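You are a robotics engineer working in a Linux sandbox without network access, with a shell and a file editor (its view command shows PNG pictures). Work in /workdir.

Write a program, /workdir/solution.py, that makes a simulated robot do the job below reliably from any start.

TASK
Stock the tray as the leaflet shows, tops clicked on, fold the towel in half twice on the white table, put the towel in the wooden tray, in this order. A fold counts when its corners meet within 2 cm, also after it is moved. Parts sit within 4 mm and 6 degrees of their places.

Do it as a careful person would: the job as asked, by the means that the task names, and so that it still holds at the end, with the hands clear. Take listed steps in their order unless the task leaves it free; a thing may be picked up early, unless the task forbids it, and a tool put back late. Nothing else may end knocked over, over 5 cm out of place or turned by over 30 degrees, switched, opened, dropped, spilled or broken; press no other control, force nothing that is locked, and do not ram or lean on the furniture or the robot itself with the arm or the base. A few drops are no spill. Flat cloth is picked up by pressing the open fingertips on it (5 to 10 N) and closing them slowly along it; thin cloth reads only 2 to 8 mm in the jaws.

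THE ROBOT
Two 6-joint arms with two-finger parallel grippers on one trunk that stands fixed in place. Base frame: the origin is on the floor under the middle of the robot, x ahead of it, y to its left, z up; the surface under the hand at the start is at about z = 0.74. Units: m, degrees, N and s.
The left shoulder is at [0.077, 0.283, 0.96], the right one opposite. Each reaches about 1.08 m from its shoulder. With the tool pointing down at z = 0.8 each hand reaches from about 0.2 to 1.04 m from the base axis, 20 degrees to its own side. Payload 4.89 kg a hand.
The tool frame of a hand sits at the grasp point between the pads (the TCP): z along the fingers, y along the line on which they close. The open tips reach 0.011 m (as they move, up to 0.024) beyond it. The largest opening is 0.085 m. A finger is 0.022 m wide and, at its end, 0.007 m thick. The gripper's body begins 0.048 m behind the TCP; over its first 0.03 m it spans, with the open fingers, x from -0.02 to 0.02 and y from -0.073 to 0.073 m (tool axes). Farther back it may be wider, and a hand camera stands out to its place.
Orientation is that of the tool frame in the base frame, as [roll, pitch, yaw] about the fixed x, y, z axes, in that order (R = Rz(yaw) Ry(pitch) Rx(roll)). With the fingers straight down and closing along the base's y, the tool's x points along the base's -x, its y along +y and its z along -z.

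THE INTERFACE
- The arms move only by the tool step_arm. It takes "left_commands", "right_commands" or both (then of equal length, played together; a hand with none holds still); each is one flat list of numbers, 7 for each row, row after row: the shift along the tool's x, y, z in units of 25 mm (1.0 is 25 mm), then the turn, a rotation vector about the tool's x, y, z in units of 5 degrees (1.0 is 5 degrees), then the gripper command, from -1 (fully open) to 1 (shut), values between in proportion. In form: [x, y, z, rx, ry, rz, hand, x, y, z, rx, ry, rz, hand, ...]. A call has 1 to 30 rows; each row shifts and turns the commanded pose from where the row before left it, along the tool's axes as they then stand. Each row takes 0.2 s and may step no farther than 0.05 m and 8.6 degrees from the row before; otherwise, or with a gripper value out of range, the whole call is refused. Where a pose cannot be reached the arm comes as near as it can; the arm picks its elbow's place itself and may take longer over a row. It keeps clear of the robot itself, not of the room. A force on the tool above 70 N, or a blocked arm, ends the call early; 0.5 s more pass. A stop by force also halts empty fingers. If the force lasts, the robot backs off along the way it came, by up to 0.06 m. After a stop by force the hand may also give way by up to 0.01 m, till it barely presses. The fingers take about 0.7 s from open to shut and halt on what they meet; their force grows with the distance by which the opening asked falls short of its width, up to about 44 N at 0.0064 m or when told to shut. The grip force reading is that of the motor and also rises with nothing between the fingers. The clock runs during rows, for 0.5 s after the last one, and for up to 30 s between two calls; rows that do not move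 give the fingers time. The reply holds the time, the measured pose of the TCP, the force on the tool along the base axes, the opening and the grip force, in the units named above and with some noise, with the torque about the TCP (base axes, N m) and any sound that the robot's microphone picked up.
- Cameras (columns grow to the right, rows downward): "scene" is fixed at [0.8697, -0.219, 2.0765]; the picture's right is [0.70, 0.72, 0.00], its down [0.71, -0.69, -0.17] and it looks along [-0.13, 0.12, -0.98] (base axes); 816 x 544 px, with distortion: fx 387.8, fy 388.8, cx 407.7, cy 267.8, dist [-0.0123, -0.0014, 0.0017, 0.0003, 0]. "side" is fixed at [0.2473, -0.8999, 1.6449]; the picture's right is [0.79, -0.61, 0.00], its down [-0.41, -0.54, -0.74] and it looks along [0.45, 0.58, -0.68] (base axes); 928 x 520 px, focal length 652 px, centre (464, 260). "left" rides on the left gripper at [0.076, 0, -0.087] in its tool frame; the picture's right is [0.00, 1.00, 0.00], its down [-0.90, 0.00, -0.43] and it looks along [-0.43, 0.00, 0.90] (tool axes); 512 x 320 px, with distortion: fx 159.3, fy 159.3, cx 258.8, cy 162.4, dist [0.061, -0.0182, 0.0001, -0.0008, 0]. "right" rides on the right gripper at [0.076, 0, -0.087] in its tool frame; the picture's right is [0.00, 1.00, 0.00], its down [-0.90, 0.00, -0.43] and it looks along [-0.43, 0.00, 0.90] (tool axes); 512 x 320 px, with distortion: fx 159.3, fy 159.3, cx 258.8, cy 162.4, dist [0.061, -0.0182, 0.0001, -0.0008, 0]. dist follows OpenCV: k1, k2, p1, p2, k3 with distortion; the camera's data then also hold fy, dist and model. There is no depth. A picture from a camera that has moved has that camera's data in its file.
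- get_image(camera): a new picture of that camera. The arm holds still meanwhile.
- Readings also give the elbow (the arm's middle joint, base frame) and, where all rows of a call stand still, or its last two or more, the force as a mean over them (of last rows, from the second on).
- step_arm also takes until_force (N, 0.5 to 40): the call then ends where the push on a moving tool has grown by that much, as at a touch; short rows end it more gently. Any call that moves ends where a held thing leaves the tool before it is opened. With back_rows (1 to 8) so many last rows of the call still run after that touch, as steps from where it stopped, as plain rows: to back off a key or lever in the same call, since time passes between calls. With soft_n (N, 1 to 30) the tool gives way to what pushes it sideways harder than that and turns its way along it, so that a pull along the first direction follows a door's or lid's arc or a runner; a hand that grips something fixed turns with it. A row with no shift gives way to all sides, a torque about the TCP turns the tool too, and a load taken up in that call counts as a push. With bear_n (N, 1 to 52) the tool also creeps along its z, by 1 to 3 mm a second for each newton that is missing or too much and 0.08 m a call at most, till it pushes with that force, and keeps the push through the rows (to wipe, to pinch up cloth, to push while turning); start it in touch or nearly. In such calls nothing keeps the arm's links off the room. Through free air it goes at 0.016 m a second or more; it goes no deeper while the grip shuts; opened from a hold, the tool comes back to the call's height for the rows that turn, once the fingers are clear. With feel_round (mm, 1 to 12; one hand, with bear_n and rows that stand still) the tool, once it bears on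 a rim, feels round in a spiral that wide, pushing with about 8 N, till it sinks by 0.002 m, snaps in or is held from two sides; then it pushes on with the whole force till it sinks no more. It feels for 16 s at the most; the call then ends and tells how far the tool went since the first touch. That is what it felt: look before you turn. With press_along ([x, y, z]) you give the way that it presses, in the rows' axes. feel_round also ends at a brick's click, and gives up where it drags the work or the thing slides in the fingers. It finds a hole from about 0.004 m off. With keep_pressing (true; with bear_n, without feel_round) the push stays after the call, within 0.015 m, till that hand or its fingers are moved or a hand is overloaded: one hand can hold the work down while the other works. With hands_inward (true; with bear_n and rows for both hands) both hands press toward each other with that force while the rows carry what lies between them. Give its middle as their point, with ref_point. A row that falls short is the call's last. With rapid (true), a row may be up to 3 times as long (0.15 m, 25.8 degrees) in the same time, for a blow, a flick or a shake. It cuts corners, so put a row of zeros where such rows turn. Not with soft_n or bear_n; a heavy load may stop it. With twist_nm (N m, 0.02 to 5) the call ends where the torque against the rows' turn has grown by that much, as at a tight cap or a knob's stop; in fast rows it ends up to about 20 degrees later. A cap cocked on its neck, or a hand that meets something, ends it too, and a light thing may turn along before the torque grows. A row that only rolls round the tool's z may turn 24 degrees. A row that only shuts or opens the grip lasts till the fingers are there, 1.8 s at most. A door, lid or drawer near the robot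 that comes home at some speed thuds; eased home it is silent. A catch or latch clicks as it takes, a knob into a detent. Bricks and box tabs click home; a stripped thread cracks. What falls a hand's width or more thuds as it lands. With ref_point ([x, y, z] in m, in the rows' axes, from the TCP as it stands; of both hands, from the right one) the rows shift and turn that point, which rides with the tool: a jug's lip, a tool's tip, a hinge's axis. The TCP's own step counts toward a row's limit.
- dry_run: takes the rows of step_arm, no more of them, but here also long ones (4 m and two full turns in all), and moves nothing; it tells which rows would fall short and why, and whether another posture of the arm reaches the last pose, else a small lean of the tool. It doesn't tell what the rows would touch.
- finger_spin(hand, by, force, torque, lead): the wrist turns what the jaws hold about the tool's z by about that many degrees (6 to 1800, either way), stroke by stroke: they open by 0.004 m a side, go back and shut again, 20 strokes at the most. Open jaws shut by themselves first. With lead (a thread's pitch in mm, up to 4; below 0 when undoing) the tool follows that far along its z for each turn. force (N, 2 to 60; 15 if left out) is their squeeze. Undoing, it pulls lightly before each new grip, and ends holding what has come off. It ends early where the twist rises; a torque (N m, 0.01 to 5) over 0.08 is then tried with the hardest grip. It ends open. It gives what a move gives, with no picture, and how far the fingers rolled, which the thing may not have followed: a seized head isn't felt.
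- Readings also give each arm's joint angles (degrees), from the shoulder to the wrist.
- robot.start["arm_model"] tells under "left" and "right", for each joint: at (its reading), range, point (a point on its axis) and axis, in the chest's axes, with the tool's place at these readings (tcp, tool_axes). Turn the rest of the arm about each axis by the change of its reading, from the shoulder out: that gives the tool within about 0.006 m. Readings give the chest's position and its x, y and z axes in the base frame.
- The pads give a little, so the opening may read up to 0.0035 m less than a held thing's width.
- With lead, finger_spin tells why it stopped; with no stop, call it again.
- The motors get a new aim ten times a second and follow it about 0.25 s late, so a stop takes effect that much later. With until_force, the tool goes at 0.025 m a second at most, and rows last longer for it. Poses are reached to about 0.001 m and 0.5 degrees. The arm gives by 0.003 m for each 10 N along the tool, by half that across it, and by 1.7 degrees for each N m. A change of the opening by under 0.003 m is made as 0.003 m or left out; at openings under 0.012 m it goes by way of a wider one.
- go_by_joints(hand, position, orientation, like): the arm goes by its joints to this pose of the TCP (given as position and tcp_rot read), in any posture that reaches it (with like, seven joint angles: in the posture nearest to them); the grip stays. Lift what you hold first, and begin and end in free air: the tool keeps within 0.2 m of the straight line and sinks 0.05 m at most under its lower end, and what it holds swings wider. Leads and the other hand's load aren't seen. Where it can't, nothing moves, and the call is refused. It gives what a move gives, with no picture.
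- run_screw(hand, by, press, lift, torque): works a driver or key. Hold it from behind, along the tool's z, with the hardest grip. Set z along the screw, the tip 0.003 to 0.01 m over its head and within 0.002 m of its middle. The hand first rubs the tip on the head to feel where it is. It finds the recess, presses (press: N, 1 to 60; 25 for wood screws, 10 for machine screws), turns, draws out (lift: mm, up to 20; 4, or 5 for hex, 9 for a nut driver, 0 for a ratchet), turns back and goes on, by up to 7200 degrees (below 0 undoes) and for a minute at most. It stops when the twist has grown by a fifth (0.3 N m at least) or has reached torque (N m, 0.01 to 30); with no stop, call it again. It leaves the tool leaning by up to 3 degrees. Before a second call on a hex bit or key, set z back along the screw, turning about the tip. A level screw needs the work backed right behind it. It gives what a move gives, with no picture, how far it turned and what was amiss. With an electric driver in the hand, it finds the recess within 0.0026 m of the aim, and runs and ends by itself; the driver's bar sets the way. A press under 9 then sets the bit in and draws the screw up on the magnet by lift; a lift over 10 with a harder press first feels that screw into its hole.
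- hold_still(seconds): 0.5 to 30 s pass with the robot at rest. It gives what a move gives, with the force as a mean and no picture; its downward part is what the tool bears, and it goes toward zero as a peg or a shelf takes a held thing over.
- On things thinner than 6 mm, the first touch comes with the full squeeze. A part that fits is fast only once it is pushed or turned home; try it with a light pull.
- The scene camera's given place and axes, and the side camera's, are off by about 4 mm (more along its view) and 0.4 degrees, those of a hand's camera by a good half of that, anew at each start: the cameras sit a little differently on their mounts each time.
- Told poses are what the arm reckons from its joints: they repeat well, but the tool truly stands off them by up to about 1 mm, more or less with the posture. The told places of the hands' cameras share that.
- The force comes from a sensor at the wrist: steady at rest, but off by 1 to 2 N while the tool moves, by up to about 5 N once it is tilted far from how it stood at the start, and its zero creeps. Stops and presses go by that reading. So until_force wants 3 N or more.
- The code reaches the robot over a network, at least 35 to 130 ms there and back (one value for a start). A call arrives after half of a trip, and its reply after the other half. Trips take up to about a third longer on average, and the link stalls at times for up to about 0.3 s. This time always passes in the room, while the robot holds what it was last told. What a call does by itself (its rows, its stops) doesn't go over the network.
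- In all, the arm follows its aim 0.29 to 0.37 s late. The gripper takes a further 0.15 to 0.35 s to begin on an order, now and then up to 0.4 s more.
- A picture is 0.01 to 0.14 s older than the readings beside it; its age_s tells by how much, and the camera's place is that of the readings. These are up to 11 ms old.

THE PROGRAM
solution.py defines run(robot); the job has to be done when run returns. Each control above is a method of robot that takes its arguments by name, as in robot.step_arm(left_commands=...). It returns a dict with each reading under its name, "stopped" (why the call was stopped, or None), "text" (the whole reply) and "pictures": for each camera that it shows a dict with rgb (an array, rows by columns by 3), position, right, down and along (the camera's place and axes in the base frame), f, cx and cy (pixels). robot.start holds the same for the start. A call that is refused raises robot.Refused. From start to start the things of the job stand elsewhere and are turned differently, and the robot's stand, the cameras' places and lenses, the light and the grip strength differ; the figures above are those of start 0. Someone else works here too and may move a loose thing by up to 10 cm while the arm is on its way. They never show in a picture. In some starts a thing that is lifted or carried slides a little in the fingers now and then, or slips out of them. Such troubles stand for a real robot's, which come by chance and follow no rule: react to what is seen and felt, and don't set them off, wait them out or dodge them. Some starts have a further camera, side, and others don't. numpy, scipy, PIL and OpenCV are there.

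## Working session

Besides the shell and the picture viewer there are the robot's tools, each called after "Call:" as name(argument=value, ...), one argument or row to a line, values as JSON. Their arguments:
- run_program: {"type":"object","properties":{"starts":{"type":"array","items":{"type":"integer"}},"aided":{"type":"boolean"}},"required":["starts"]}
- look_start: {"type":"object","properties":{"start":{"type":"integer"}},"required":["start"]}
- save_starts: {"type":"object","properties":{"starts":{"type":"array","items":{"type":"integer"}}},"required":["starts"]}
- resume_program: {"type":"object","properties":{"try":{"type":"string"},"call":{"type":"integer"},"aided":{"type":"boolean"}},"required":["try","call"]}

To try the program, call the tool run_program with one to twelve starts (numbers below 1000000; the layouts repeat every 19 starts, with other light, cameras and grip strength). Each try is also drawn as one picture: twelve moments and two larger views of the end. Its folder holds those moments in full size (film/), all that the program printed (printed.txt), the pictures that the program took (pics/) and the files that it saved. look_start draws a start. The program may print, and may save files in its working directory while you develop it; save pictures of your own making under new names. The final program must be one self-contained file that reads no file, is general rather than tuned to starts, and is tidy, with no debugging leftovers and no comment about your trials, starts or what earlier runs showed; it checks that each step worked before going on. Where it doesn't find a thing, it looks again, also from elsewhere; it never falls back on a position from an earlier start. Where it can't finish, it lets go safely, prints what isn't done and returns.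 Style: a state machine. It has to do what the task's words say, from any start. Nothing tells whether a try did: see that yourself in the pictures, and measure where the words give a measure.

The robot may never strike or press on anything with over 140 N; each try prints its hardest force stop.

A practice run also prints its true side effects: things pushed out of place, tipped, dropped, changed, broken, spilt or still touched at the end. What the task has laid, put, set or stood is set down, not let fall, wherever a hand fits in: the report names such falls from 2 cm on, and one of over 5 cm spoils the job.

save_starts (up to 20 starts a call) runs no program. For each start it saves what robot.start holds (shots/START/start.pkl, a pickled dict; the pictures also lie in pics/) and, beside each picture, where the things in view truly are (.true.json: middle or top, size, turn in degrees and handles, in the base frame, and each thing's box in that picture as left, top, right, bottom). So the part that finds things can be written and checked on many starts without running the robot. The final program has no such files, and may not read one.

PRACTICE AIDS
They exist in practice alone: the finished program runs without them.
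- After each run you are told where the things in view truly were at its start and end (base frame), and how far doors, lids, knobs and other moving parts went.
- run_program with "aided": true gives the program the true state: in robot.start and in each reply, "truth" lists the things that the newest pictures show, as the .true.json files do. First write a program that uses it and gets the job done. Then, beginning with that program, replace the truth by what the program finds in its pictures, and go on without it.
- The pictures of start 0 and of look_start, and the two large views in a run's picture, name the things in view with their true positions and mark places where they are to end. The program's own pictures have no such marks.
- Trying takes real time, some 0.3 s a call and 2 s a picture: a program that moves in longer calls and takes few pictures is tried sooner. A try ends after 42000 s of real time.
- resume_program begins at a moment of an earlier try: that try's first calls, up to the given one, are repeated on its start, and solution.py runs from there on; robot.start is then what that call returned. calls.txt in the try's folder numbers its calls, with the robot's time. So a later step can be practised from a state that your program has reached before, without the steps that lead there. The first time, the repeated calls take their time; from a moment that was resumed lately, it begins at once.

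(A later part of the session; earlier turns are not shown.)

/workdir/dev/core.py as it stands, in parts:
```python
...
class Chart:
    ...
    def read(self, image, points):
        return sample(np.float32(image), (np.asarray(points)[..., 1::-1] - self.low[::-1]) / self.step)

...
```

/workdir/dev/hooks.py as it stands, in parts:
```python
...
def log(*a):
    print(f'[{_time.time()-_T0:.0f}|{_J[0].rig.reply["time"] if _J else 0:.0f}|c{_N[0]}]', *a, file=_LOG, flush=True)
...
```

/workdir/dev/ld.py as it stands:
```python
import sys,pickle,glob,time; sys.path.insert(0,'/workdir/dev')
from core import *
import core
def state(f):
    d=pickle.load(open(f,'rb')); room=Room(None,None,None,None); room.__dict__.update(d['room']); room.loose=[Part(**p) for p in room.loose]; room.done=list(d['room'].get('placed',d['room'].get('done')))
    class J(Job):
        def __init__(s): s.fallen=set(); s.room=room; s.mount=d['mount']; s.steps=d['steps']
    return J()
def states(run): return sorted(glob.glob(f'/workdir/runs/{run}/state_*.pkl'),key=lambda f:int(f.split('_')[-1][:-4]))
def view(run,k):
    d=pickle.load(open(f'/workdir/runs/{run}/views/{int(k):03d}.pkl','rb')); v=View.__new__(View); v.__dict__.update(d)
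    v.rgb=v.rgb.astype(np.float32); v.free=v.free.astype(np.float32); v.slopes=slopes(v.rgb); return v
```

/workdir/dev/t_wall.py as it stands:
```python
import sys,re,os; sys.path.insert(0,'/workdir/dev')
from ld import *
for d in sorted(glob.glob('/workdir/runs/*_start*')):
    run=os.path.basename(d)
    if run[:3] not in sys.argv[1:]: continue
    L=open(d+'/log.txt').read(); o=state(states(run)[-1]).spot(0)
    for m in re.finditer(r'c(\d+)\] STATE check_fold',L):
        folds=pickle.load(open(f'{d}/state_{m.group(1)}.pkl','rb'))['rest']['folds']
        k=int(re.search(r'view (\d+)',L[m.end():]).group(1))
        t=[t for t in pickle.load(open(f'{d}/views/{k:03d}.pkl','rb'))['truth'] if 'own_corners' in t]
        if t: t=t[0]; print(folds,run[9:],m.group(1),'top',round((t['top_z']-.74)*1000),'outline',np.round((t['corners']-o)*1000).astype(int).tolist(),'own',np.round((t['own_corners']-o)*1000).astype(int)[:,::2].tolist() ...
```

```bash
cd /workdir; cat > dev/t_sm.py <<'E'
import sys,re,glob
for f in sorted(glob.glob(f'runs/{sys.argv[1]}_start*')):
    L=open(f+'/log.txt').read()
    for m in re.finditer(r'c(\d+)\]\s+BEFORE',L):
        pre=L[:m.start()]; post=L[m.end():]; post=post[:post.index('STATE check_fold')+900]
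        print(f[14:],m.group(1),'under',re.findall(r' corner \d+ .*? (c\d) err .*? curl (\d+)',pre)[-2:],'beyond',*re.findall(r'beyond (.*)',pre)[-2:],'laid',re.findall(r'uppermost .*? flaw (\S+) .*? curl (\d+)',post),'REJ' if 'TROUBLE' in post else '')
        T=re.findall(r'TRUE (\S+)',post)
        print('     ',T[0],'>',T[2],'> P '+T[3] if 'PRESSED' in post else '')
E
python dev/t_sm.py 029 | tr -d "'"; python dev/t_wall.py 029 | grep "^0" | cut -c1-110
```

```text
67 472 under [(c1, 4), (c0, 3)] beyond [22, 30] [33, -35] laid [(24, 4), (323, 19)] REJ
      [[33,-167,1],[22,122,1],[51,129,3],[63,-163,3]] > [[33,-167,1],[22,122,1],[51,129,3],[63,-163,3]] 
67 622 under [(c0, 2), (c1, 4)] beyond [34, 30] [20, -36] laid [(18, 9), (631, 10)] REJ
      [[36,157,1],[16,-134,8],[46,-138,4],[65,154,5]] > [[36,157,1],[16,-134,8],[46,-138,4],[65,154,5]] > P [[36,157,1],[16,-134,8],[46,-138,4],[65,154,4]]
67 788 under [(c2, 5), (c3, 5)] beyond [19, 29] [29, -34] laid [(0, 4), (0, 5)] 
      [[81,-155,15],[62,137,2],[52,133,1],[75,-154,2]] > [[80,-156,9],[62,138,2],[52,133,1],[75,-155,2]] > P [[80,-157,8],[62,138,2],[52,133,1],[75,-155,2]]
68 449 under [(c3, 10), (c2, 9)] beyond [13, 33] [13, -31] laid [(181, 1), (210, 6)] REJ
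      [[57,139,2],[60,-155,8],[30,-151,1],[27,137,2]] > [[57,139,2],[60,-155,8],[30,-151,1],[27,137,2]] > P [[57,139,2],[60,-155,8],[30,-151,1],[26,137,2]]
68 571 under [(c2, 5), (c3, 6)] beyond [14, 31] [14, -31] laid [(0, 4), (0, 3)] 
      [[60,-147,3],[56,145,3],[53,146,1],[56,-148,1]] > [[60,-147,3],[56,145,3],[53,146,1],[56,-148,1]] 
68 822 under [(c1, 4), (c0, 3)] beyond [20, 31] [32, -37] laid [(591, 9), (12, 10)] REJ
      [[29,-158,1],[15,136,1],[46,136,3],[59,-155,3]] > [[29,-158,1],[15,136,1],[46,136,3],[59,-155,3]] 
69 397 under [(c3, 6), (c2, 4)] beyond [32, 42] [29, -32] laid [(0, 3), (0, 2)] 
      [[77,145,3],[75,-145,5],[63,-142,2],[69,148,1]] > [[77,145,3],[75,-145,5],[63,-142,2],[69,148,1]] 
69 709 under [(c3, 12), (c2, 10)] beyond [15, 33] [13, -34] laid [(0, 4), (0, 23)] 
      [[61,142,8],[67,-146,16],[60,-151,1],[60,141,4]] > [[61,142,7],[66,-147,16],[60,-151,1],[60,141,4]] > P [[61,142,8],[65,-148,14],[60,-151,1],[60,141,4]]
71 440 under [(c2, 3), (c3, 4)] beyond [15, 33] [13, -35] laid [(0, 2), (0, 5)] 
      [[49,-139,3],[46,153,2],[41,152,1],[49,-139,1]] > [[49,-139,3],[46,153,2],[41,152,1],[50,-139,1]] 
71 675 under [(c2, 4), (c3, 5)] beyond [34, 29] [16, -34] laid [(0, 2), (0, 3)] REJ
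      [[38,-138,3],[62,154,2],[53,152,1],[37,-139,1]] > [[39,-138,3],[62,154,2],[53,152,1],[37,-139,1]] 
72 419 under [(c2, 3), (c3, 7)] beyond [32, 34] [17, -30] laid [(0, 4), (0, 4)] REJ
      [[46,-138,7],[68,152,3],[54,150,1],[42,-138,3]] > [[46,-138,6],[68,152,3],[54,150,1],[42,-139,3]] 
72 538 under [(c2, 2), (c3, 8)] beyond [30, 32] [15, -34] laid [(0, 3), (0, 4)] 
      [[61,-150,6],[76,139,5],[66,141,1],[56,-148,3]] > [[61,-150,6],[75,139,4],[66,141,1],[56,-148,3]] 
74 477 under [(c3, 9), (c2, 3)] beyond [14, 35] [10, -31] laid [(0, 4), (0, 5)] 
      [[52,138,3],[48,-152,7],[45,-151,1],[49,138,1]] > [[52,138,3],[48,-152,7],[45,-151,1],[49,139,1]] 
74 838 under [(c1, 2), (c0, 7)] beyond [20, 37] [32, -32] laid [(0, 4), (0, 14)] 
      [[55,-157,6],[47,129,1],[48,132,1],[64,-158,10]] > [[55,-157,6],[46,129,1],[48,132,1],[64,-158,10]] > P [[55,-156,6],[46,130,1],[47,133,2],[65,-158,10]]
75 475 under [(c2, 3), (c3, 8)] beyond [35, 29] [14, -34] laid [(208, 2), (170, 5)] REJ
      [[29,-122,3],[59,166,3],[29,173,1],[-1,-118,3]] > [[29,-122,3],[59,166,3],[29,173,1],[-1,-118,3]] 
75 734 under [(c3, 8), (c2, 7)] beyond [34, 33] [36, -31] laid [(3, 4), (0, 4)] REJ
      [[74,136,6],[77,-149,3],[64,-149,1],[73,140,1]] > [[75,139,6],[77,-150,3],[65,-149,1],[73,141,1]] 
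77 459 under [(c1, 7), (c0, 10)] beyond [23, 29] [33, -36] laid [(37, 6), (320, 13)] REJ
      [[41,-167,7],[30,120,1],[56,129,4],[72,-162,4]] > [[41,-167,7],[30,121,1],[56,129,4],[72,-162,4]] 
77 570 under [(c2, 3), (c3, 8)] beyond [35, 24] [15, -32] laid [(0, 3), (0, 5)] REJ
      [[49,-145,6],[74,145,2],[58,143,1],[45,-145,4]] > [[49,-145,6],[74,145,2],[58,143,1],[45,-145,4]] 
77 780 under [(c0, 2), (c1, 5)] beyond [16, 29] [18, -32] laid [(0, 8), (0, 9)] 
      [[52,157,1],[57,-133,4],[66,-137,3],[60,154,4]] > [[52,157,1],[57,-134,3],[66,-138,3],[60,154,4]] 
79 401 under [(c2, 4), (c3, 5)] beyond [14, 16] [13, -31] laid [(0, 5), (0, 3)] 
      [[42,-149,2],[47,143,2],[41,141,1],[41,-147,2]] > [[43,-150,2],[47,143,2],[41,141,1],[41,-147,1]] 
79 587 under [(c0, 7), (c1, 3)] beyond [31, 34] [18, -34] laid [(0, 11), (0, 9)] 
      [[56,155,1],[35,-134,1],[46,-138,2],[66,153,3]] > [[56,155,1],[35,-134,1],[46,-138,2],[66,153,3]] 
79 755 under [(c1, 3), (c0, 1)] beyond [22, 27] [32, -33] laid [(8, 4), (72, 16)] REJ
      [[38,-161,1],[20,128,1],[52,136,3],[64,-155,5]] > [[38,-161,1],[20,128,1],[52,136,3],[64,-155,5]] 
81 408 under [(c2, 7), (c3, 5)] beyond [16, 34] [25, -36] laid [(0, 3), (0, 2)] 
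      [[73,-154,2],[57,137,3],[52,134,1],[70,-152,1]] > [[74,-155,1],[57,138,3],[53,135,1],[70,-152,1]] 
83 472 under [(c0, 12), (c1, 6)] beyond [16, 33] [17, -32] laid [(0, 13), (0, 7)] 
      [[63,142,10],[55,-146,2],[59,-149,3],[66,145,11]] > [[62,143,8],[55,-146,3],[59,-149,4],[65,145,9]] > P [[62,143,7],[55,-146,3],[59,-149,4],[65,145,8]]
83 695 under [(c3, 5), (c2, 5)] beyond [17, 31] [30, -34] laid [(0, 6), (1, 5)] REJ
      [[42,133,9],[63,-157,5],[54,-154,4],[39,132,2]] > [[42,133,8],[63,-157,5],[54,-154,4],[39,133,2]] > P [[42,133,7],[63,-157,5],[54,-154,1],[39,133,1]]
84 515 under [(c0, 1), (c1, 2)] beyond [33, 34] [19, -32] laid [(0, 9), (0, 5)] 
      [[65,157,1],[45,-135,1],[53,-139,5],[70,148,3]] > [[65,157,1],[45,-135,1],[53,-139,4],[70,149,3]] 
0 67 478 top 7 outline [[22, 122, 1], [33, -167, 1], [267, -160, 1], [254, 139, 1]] own [[33, 1], [22, 1], [51
0 67 632 top 10 outline [[16, -134, 8], [249, -154, 1], [269, 144, 3], [36, 157, 1]] own [[36, 1], [16, 8], [4
0 67 798 top 17 outline [[52, 133, 1], [75, -155, 2], [296, -143, 1], [270, 154, 1]] own [[80, 8], [62, 2], [5
0 68 459 top 8 outline [[26, 137, 2], [30, -151, 1], [261, -157, 1], [260, 141, 1]] own [[57, 2], [60, 8], [30
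0 68 577 top 11 outline [[53, 146, 1], [56, -148, 1], [278, -146, 1], [274, 152, 1]] own [[60, 3], [56, 3], [5
0 68 828 top 10 outline [[15, 136, 1], [29, -158, 1], [262, -149, 2], [249, 150, 1]] own [[29, 1], [15, 1], [4
0 69 403 top 15 outline [[69, 148, 1], [63, -142, 2], [284, -151, 1], [291, 147, 1]] own [[77, 3], [75, 5], [6
0 69 719 top 14 outline [[60, 141, 4], [60, -151, 1], [279, -154, 1], [282, 144, 1]] own [[61, 8], [65, 14], [
0 71 446 top 10 outline [[41, 152, 1], [49, -139, 3], [270, -139, 1], [264, 160, 1]] own [[49, 3], [46, 2], [4
0 71 681 top 15 outline [[37, -139, 1], [257, -157, 1], [272, 141, 1], [53, 152, 1]] own [[39, 3], [62, 2], [5
0 72 425 top 17 outline [[42, -139, 3], [262, -155, 1], [275, 142, 1], [54, 150, 1]] own [[46, 6], [68, 3], [5
0 72 544 top 14 outline [[56, -148, 3], [277, -160, 1], [289, 136, 1], [66, 141, 1]] own [[61, 6], [75, 4], [6
0 74 483 top 12 outline [[49, 139, 1], [45, -151, 1], [264, -159, 1], [271, 139, 1]] own [[52, 3], [48, 7], [4
0 74 848 top 15 outline [[47, 133, 2], [55, -156, 6], [275, -155, 1], [267, 145, 1]] own [[55, 6], [46, 1], [4
0 75 481 top 6 outline [[-1, -118, 3], [231, -144, 1], [262, 153, 1], [29, 173, 1]] own [[29, 3], [59, 3], [29
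0 75 740 top 18 outline [[73, 141, 1], [65, -149, 1], [284, -154, 1], [294, 144, 1]] own [[75, 6], [77, 3], [6
0 77 465 top 7 outline [[30, 121, 1], [41, -167, 7], [275, -157, 1], [260, 140, 1]] own [[41, 7], [30, 1], [56
0 77 576 top 17 outline [[45, -145, 4], [267, -162, 1], [279, 135, 1], [58, 143, 1]] own [[49, 6], [74, 2], [5
0 77 786 top 15 outline [[52, 157, 1], [57, -134, 3], [280, -138, 1], [272, 162, 1]] own [[52, 1], [57, 3], [6
0 79 407 top 14 outline [[41, 141, 1], [43, -150, 2], [262, -154, 1], [259, 145, 1]] own [[43, 2], [47, 2], [4
0 79 593 top 18 outline [[35, -134, 1], [254, -155, 1], [278, 142, 1], [56, 155, 1]] own [[56, 1], [35, 1], [4
0 79 761 top 8 outline [[20, 128, 1], [38, -161, 1], [269, -151, 1], [254, 147, 1]] own [[38, 1], [20, 1], [52
0 81 414 top 12 outline [[53, 135, 1], [70, -152, 1], [293, -143, 1], [272, 155, 1]] own [[74, 1], [57, 3], [5
0 83 482 top 14 outline [[62, 143, 7], [55, -146, 3], [276, -156, 1], [282, 143, 1]] own [[62, 7], [55, 3], [5
0 83 705 top 15 outline [[39, 133, 1], [54, -154, 1], [274, -148, 1], [261, 151, 1]] own [[42, 7], [63, 5], [5
0 84 521 top 15 outline [[45, -135, 1], [263, -154, 1], [286, 143, 1], [65, 157, 1]] own [[65, 1], [45, 1], [5
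```

```bash
cd /workdir && ls dev dev/src && wc -l dev/src/* && cat dev/r.py && cat dev/src/z_main*
```

```text
dev:
__pycache__
at.py
build.py
chain.py
common.py
core.py
crop.py
cv.py
cx.py
ed.py
exp.py
find.py
fits.py
fl.py
flow.py
hb.py
hooks.py
ld.py
le.py
lib.py
lo.py
m2.py
mock.py
mock2.py
mock3.py
mont.py
mounts.pkl
moves.py
parts.py
pv.py
r.py
r_lab27.py
rd.py
rng.sh
see.py
sm.py
src
src_old1
src_old10
src_old11
src_old12
src_old2
src_old3
src_old4
src_old5
src_old6
src_old7
src_old8
src_old9
t_cal.py
t_chain.py
t_chk.py
t_ck.py
t_ck2.py
t_col.py
t_corner.py
t_desc.py
t_ear.py
t_ear2.py
t_end.py
t_f1.py
t_face.py
t_find.py
t_fit.py
t_flat.py
t_flip.py
t_folds.py
t_grip.py
t_hang.py
t_holes.py
t_l.py
t_lab.py
t_layer.py
t_leaf.py
t_ls.py
t_near.py
t_neat.py
t_prof.py
t_raw.py
t_rounds.py
t_sc.py
t_scene.py
t_scoop.py
t_skew.py
t_slide.py
t_sm.py
t_spr.py
t_still.py
t_stow.py
t_sv.py
t_tip.py
t_tray.py
t_wall.py
t_way.py
t_yaw.py
t_zoom.py
tl.sh
top.py
tr.py
v.py
world.py
x_base.py
x_lib.py
x_spread.py
x_t1.py
x_t2.py

dev/src:
a_geometry.py
b_vision.py
c_parts.py
d_room.py
e_worker.py
f_cloth.py
g_clothworker.py
h_stock.py
i_towel.py
z_main.py
   265 dev/src/a_geometry.py
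   281 dev/src/b_vision.py
   217 dev/src/c_parts.py
   211 dev/src/d_room.py
   138 dev/src/e_worker.py
   148 dev/src/f_cloth.py
   200 dev/src/g_clothworker.py
   310 dev/src/h_stock.py
   297 dev/src/i_towel.py
    40 dev/src/z_main.py
  2107 total
PATIENCE = 18; _LIMIT[0] = 8400; CURLED = 999
_check_tray, _smooth, _check_fold = Job.check_tray, Job.smooth, Job.check_fold
def _glances(self, hand, p, z):
    for dx, dy in ((0, -.12), (0, 0), (0, .12), (.1, 0)):
        if dx and z > .795: dx, z = .06, .81
        self.both(self.lifted([hand], z), {hand: leaning(hand, at(p + [CAMERA[0] + dx, dy, 0], z), 0)}, openings={hand: .06}, rest=2)
        self.view(hand); log('  GLANCE', dx, dy, self.rig.robot.n, self.open_side)
def check_tray(self):
    try: following = _check_tray(self)
    finally:
        self.both({'right': leaning('right', at(self.room.hollow(), .85), 0)})
        _glances(self, 'right', self.room.hollow() + [-.07, .1 * SIDE[self.open_side], 0], .80); _truth(self)
    print('whole job done at', round(self.rig.reply['time']))
    if _time.time() - _T0 > 6800: return following
    log('STATE regroup'); self.folds = 0
    return self.gather
def smooth(self):
    self.both(self.lifted(HANDS, .84), rest=2); log('  BEFORE'); _truth(self)
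    following = _smooth(self)
    low = {h: self.rig.pose(h) for h in HANDS}
    self.both({h: raised(p, .04) for h, p in low.items()}, rest=3); log('  STROKED'); _truth(self)
    c = _towel()
    if c is not None and c[:, 2].max() > .7475:
        low = {h: (p - .009 * heading(OUTWARD[h]), R) for h, (p, R) in low.items()}
        self.both({h: raised(p, .02) for h, p in low.items()}, low, pace=.2)
        self.rig.play({h: [self.rig.pose(h)] * 12 for h in HANDS}, bear_n=12)
        self.both({h: raised(p, .04) for h, p in low.items()}, rest=3); log('  PRESSED'); _truth(self)
    return following
Job.check_tray, Job.smooth = check_tray, smooth


# ---------------------------------------------------------------- the whole job

PATIENCE = 14       # troubles borne in the stocking, and as many again with the towel


class Job(Folder):
    def run(self):
        state, troubles, rounds = self.overview, Counter(), Counter()
        while state:
            try:
                rounds[state.__name__] += 1
                if rounds[state.__name__] > {"uncover": 4, "make_room": 8}.get(state.__name__, 80):
                    raise Trouble(f"{state.__name__} does not help")
                state = state()
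            except (Trouble, self.rig.robot.Refused) as trouble:
                print(trouble)
                troubles[bool(self.steps)] += 1
                if troubles[bool(self.steps)] > PATIENCE:
                    return self.give_up()
                state = self.regroup if not self.steps else self.overview if state in (self.overview, self.calibrate) else self.recover

    def give_up(self):
        """Lets go safely and tells what is not done."""
        undone = [f"the {name} for well {well + 1}" for name, well in self.steps] + ["a fold of the towel"] * (2 - self.folds)
        print("Not done: " + ", ".join(undone + ["the towel in the tray"]))
        for hand in HANDS if self.room else ():
            try:
                if self.has(hand):
                    self.set_down(hand)
                elif self.holds(hand):
                    self.lay_heap(hand, self.spot(0.2))
                self.travel(OPEN, **{hand: PARKED[hand]})
            except (Trouble, self.rig.robot.Refused) as trouble:
                print(trouble)


def run(robot):
    Job(robot).run()
```

```bash
cd /workdir && cat dev/src/g_clothworker*
```

```text
# ---------------------------------------------------------------- handling the towel

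OUTWARD = {"left": 135, "right": 225}
HANG_Z = {"left": 1.58, "right": 1.53}
SCOOPED = (0.005, 0.011)    # where the lower fingertips are as the jaws shut on an edge: ahead of the table's edge, and above it
DRAPED = 0.285      # how far from the table's edge the hands are when they have drawn the towel over it


def level_grip(swing, camera):
    """Fingers ahead, swung to the left by swing, one over the other; camera: 1 if it is on their left, else -1."""
    return turn(UP, swing) @ np.c_[camera * LEFT, camera * UP, AHEAD]


def upright_grip(yaw, lean):
    """The grip that has the fingers down, with this yaw and leaning to the left, when it is dipped by 90 degrees."""
    return turn(LEFT, -90) @ turn(AHEAD, lean) @ tool(yaw)


TIP_GRIPS = {hand: upright_grip(-50 * SIDE[hand], -12 * SIDE[hand]) for hand in HANDS}


def tipped(point, R, opening=0.0):
    """The pose in which the tip of the lower finger is at the point."""
    return point + R[:, 1] * np.sign(R[2, 1]) * opening / 2 - R[:, 2] * tip_reach(opening), R


def reaching(hand, point, swing, back=0.0, pitch=77):
    """The pose with nearly level fingers that stands back from a point."""
    R = tool(azimuth(hand, point) + (swing - 10) * SIDE[hand], pitch)
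    return point - back * R[:, 2], R


class ClothWorker(Worker):
    """The moves that the towel needs. They are made in the free lane between the tray and the holder."""

    def __init__(self, robot):
        super().__init__(robot)
        self.grips, self.lines, self.lag, self.skew, self.dip, self.pinches = {}, {}, {}, 0.0, 50, 0

    def spot(self, ahead, across=0.0, height=0.0):
        """A point given from the middle of the lane at the table's front edge."""
        room = self.room
        middle = room.tray[1] + TRAY[1] / 2 + 0.24
        return np.array([room.table[0] - TABLE[0] / 2 + ahead, middle + across, TABLE_Z + height])

    def holds(self, hand):
        return self.rig.opening[hand] == 0 and self.rig.width(hand) > (0.0012 if hand in self.rig.emptied else 0.0003)

    def tip(self, hand):
        p, R = self.rig.pose(hand)
        return p + R[:, 2] * tip_reach(0)

    def both(self, *stages, **options):
        """Moves the hands together through stages, each a pose for every moving hand."""
        return self.rig.move({hand: [stage[hand] for stage in stages] for hand in stages[0]}, **options)

    def carry(self, *stages, **options):
        stopped = self.both(*stages, **options)
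        if stopped or not all(self.holds(hand) for hand in stages[0]):
            raise Trouble(f"the towel got away on its way ({stopped})")

    def lifted(self, hands, z):
        return {hand: raised(self.rig.pose(hand), max(z - self.rig.pose(hand)[0][2], 0)) for hand in hands}

    def cloths(self, points, reach=0.2):
        """Looks straight down on the towel round a point with each hand."""
        aside = max(0.34 - apart(*points.values()), 0) / 2 if len(points) > 1 else 0.0
        self.both(self.lifted(points, 0.86),
                  {hand: leaning(hand, at(p + [CAMERA[0], aside * SIDE[hand], 0], 0.94), 0) for hand, p in points.items()}, rest=1)
        return {hand: Cloth(self.view(hand), p, reach) for hand, p in points.items()}

    def pinch(self, hand, point, yaw, opening, top):
        """Presses the open fingertips on cloth that lies no higher than top, and closes them along it."""
        rig = self.rig
        _, R = leaning(hand, at(point, TABLE_Z + 0.08), yaw, level=True)
        pose = at(point, TABLE_Z + 0.011 * abs(R[2, 0])) - R[:, 2] * tip_reach(opening), R
        self.both(self.lifted([hand], 0.86), {hand: raised(pose, top + 0.04)}, {hand: raised(pose, top)}, openings={hand: opening}, rest=1)
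        rig.go(hand, raised(pose, -0.004), pace=0.08, until_force=4)
        rig.play({hand: [rig.pose(hand)] * 11}, {hand: np.r_[opening, np.linspace(opening, 0, 8), 0, 0]}, bear_n=7, press_along=(-R[2]).tolist())
        return self.holds(hand)

    def pinch_up(self):
        """Pinches the towel, wherever and however it lies. Returns the hand that has it."""
        room = self.room
        self.travel(OPEN, **{hand: self.safe(hand, self.spot(0.2, 0.22 * SIDE[hand], 0.3)) for hand in HANDS})
        chart = Chart(room.table - TABLE / 2, room.table + TABLE / 2, 0.004)
        mask = towel_mask(chart, [self.view(camera) for camera in (*HANDS, "scene")], TABLE_Z + 0.02)
        for part in room.loose:
            mask &= ~chart.near(part.middle(), 0.04)
        depth = cv2.distanceTransform(np.pad(np.uint8(mask), 1), cv2.DIST_L2, 3)[1:-1, 1:-1] * chart.step
        self.pinches += 1
        for (level, xy), twist in product(chart.peaks(depth, 12, 0.03), ((-50, 0, 50)[self.pinches % 3], 0)):
            for hand in sorted(HANDS, key=lambda hand: -SIDE[hand] * (xy[1] - self.spot(0, -0.17)[1])):
                yaw, opening = azimuth(hand, xy) + twist, 0.07 if twist and level > 0.045 else 0.05
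                poses = [leaning(hand, at(xy, z), yaw, level=True) for z in (0.89, TRAY_TOP + 0.03)]
                if level > 0.02 and room.clearance(hand, poses, hand_spheres(opening), towel=False) > 0.005:
                    self.travel(**{hand: poses[0], OTHER[hand]: PARKED[OTHER[hand]]})
                    if not self.pinch(hand, xy, yaw, opening, 0.06):
                        raise Trouble("the towel did not come up in the jaws")
                    return hand
        raise Trouble("no place is seen at which the towel can be taken")

    def lay_heap(self, hand, point):
        """Lets the towel that hangs from a hand sink onto this point, and lets go of it."""
        high = leaning(hand, at(point, 1.33))
        self.rig.go(hand, within(hand, self.lifted([hand], 1.33)[hand]), high, pace=0.4, rest=4)
        self.rig.go(hand, leaning(hand, at(point, 0.85)), pace=0.35)
        self.rig.grip(hand, 0.05)
        self.rig.shift(hand, 0.06 * UP)

    def press_on(self, points, yaw=0):
        """Sets shut fingertips on the cloth at these points."""
        poses = {hand: tipped(p, turn(UP, yaw) @ turn(AHEAD, -12 * SIDE[hand]) @ tool()) for hand, p in points.items()}
        self.both(self.lifted(points, 0.83), *({hand: raised(pose, z) for hand, pose in poses.items()} for z in (0.05, 0.012)),
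                  openings=dict.fromkeys(points, 0.0), rest=1)
        self.both({hand: raised(pose, -0.01) for hand, pose in poses.items()}, pace=0.06, until_force=3)
        self.rig.play({hand: [self.rig.pose(hand)] * 5 for hand in points}, bear_n=4)

    def slide(self, points, goals):
        """Slides the towel so that its near corners go from points to goals."""
        self.press_on({hand: p + [0.055, -0.035 * SIDE[hand], 0] for hand, p in points.items()})
        self.both({hand: (self.rig.pose(hand)[0] + at(goals[hand] - p, 0), self.rig.pose(hand)[1]) for hand, p in points.items()},
                  pace=0.25, bear_n=4, rest=1)

    def bring_out(self, points, overhangs, find):
        """Slides the near corners so far over the table's edge. Returns where find(cloth, hand) then sees them."""
        for _ in range(4):
            goals = {hand: self.spot(-overhangs[hand], apart(*points.values()) / 2 * SIDE[hand], p[2] - TABLE_Z) for hand, p in points.items()}
            self.slide(points, goals)
            points = {hand: find(cloth, hand) for hand, cloth in self.cloths(goals).items()}
            ahead, across, _ = np.array([points[hand] - goals[hand] for hand in HANDS]).T
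            if np.abs(ahead).max() < 0.004 and abs(across.mean()) < 0.02:
                return points
        raise Trouble("the towel does not slide to the table's edge")

    def stage(self, ahead, height, dip, opening=0.0, foot=0.0):
        """The poses with the lower fingertips at this place, each hand on its line with its grip, dipped as far as it can be.

        The lines are skewed like the towel, and a hand may lag along the cloth, which runs down to foot."""
        T, pivot = turn(UP, self.skew), at([self.spot(DRAPED)[0], np.mean(list(self.lines.values()))], TABLE_Z)
        back = -unit([max(ahead, 0) - foot, 0, height])
        points = {hand: pivot + T @ ([ahead - DRAPED, y - pivot[1], height] + self.lag.get(hand, 0) * back) for hand, y in self.lines.items()}
        options = [{hand: tipped(points[hand], T @ turn(LEFT, dip + change) @ grip, opening) for hand, grip in self.grips.items()}
                   for change in sorted(range(-45, 25, 3), key=abs)]
        return next((poses for poses in options if all(posture(hand, pose, 32, 159) for hand, pose in poses.items())), options[0])

    def approach(self, lines):
        """Chooses the flattest grips with which the hands get under the table's edge on these lines. Returns the stages that lead there."""
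        self.lines, self.lag, self.skew = lines, {}, 0.0
        for self.dip, swing in product((50, 54, 58, 62), (15, 8, 0) if lines["left"] - lines["right"] > 0.2 else (15,)):
            self.grips = {hand: level_grip(-swing * SIDE[hand], SIDE[hand]) for hand in HANDS}
            stages = [self.lifted(HANDS, 0.86)] + [self.stage(ahead, height, self.dip + more, OPEN)
                                                   for ahead, height, more in ((-0.04, 0.07, 10), (-0.04, 0, 0), (-0.036, -0.033, 0))]
            if self.rig.reaches(stages):
                return stages
        raise Trouble("the table's edge is out of reach")

    def scoop(self, lines):
        """Takes cloth that stands over the table's edge by its faces, from below. Returns whether each hand has it."""
        stages, face = self.approach(lines), -0.005

        def stage(ahead, height, opening=OPEN):
            return self.stage(ahead, height, self.dip, opening)

        if self.both(*stages[:3], openings=dict.fromkeys(HANDS, OPEN), rest=1) or self.both(stages[3], stage(face - 0.008, -0.033), pace=0.3):
            raise Trouble("the hands did not get under the table's edge")
        if self.both(stage(face, -0.033), pace=0.05, until_force=4):
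            face -= 0.006
            self.both(stage(face, -0.033))
        self.both(stage(face, -0.02), stage(face - 0.007, -0.008), stage(face, 0.007), stage(*SCOOPED), pace=0.15)
        widths = np.r_[np.linspace(OPEN, 0, 8)[1:], 0, 0]
        self.rig.play({hand: [stage(*SCOOPED, w)[hand] for w in (OPEN, *widths[:-1])] for hand in HANDS}, dict.fromkeys(HANDS, widths))
        return all(self.holds(hand) for hand in HANDS)

    def let_slide(self, away):
        """Raises the upper fingers and draws the lower ones from under the cloth."""
        rig, widths = self.rig, np.array([0.01, 0.02, 0.03, 0.03])
        rig.play({hand: [tipped(self.tip(hand), rig.pose(hand)[1], w) for w in (0, *widths[:-1])] for hand in HANDS}, dict.fromkeys(HANDS, widths))
        self.both({hand: (rig.pose(hand)[0] + away, rig.pose(hand)[1]) for hand in HANDS}, pace=0.25)

    def stretch(self, most):
        """Draws the hands apart till the cloth between them is just straight. Returns how far apart they are then."""
        rig = self.rig

        def spread(gap):
            more = (gap - apart(self.tip("left"), self.tip("right"))) / 2
            return {hand: (rig.pose(hand)[0] + more * SIDE[hand] * LEFT, rig.pose(hand)[1]) for hand in HANDS}

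        self.both(spread(most), pace=0.08, until_force=3)
        self.carry(spread(apart(self.tip("left"), self.tip("right")) - 0.004), pace=0.1)
        self.lines = {hand: self.tip(hand)[1] for hand in HANDS}
        return self.lines["left"] - self.lines["right"]

    def drape(self, hang, height):
        """Lowers the hanging towel before the table's edge and draws it over the edge, till the hands are far out at this height."""
        self.carry(self.stage(-0.035, hang + 0.06, 90), pace=0.4, rest=3)
        self.carry(self.stage(-0.035, 0.18, 90), self.stage(0.07, 0.14, 90), self.stage(0.2, height + 0.03, 90), self.stage(DRAPED, height, 90),
                   pace=0.33, rest=1)
```

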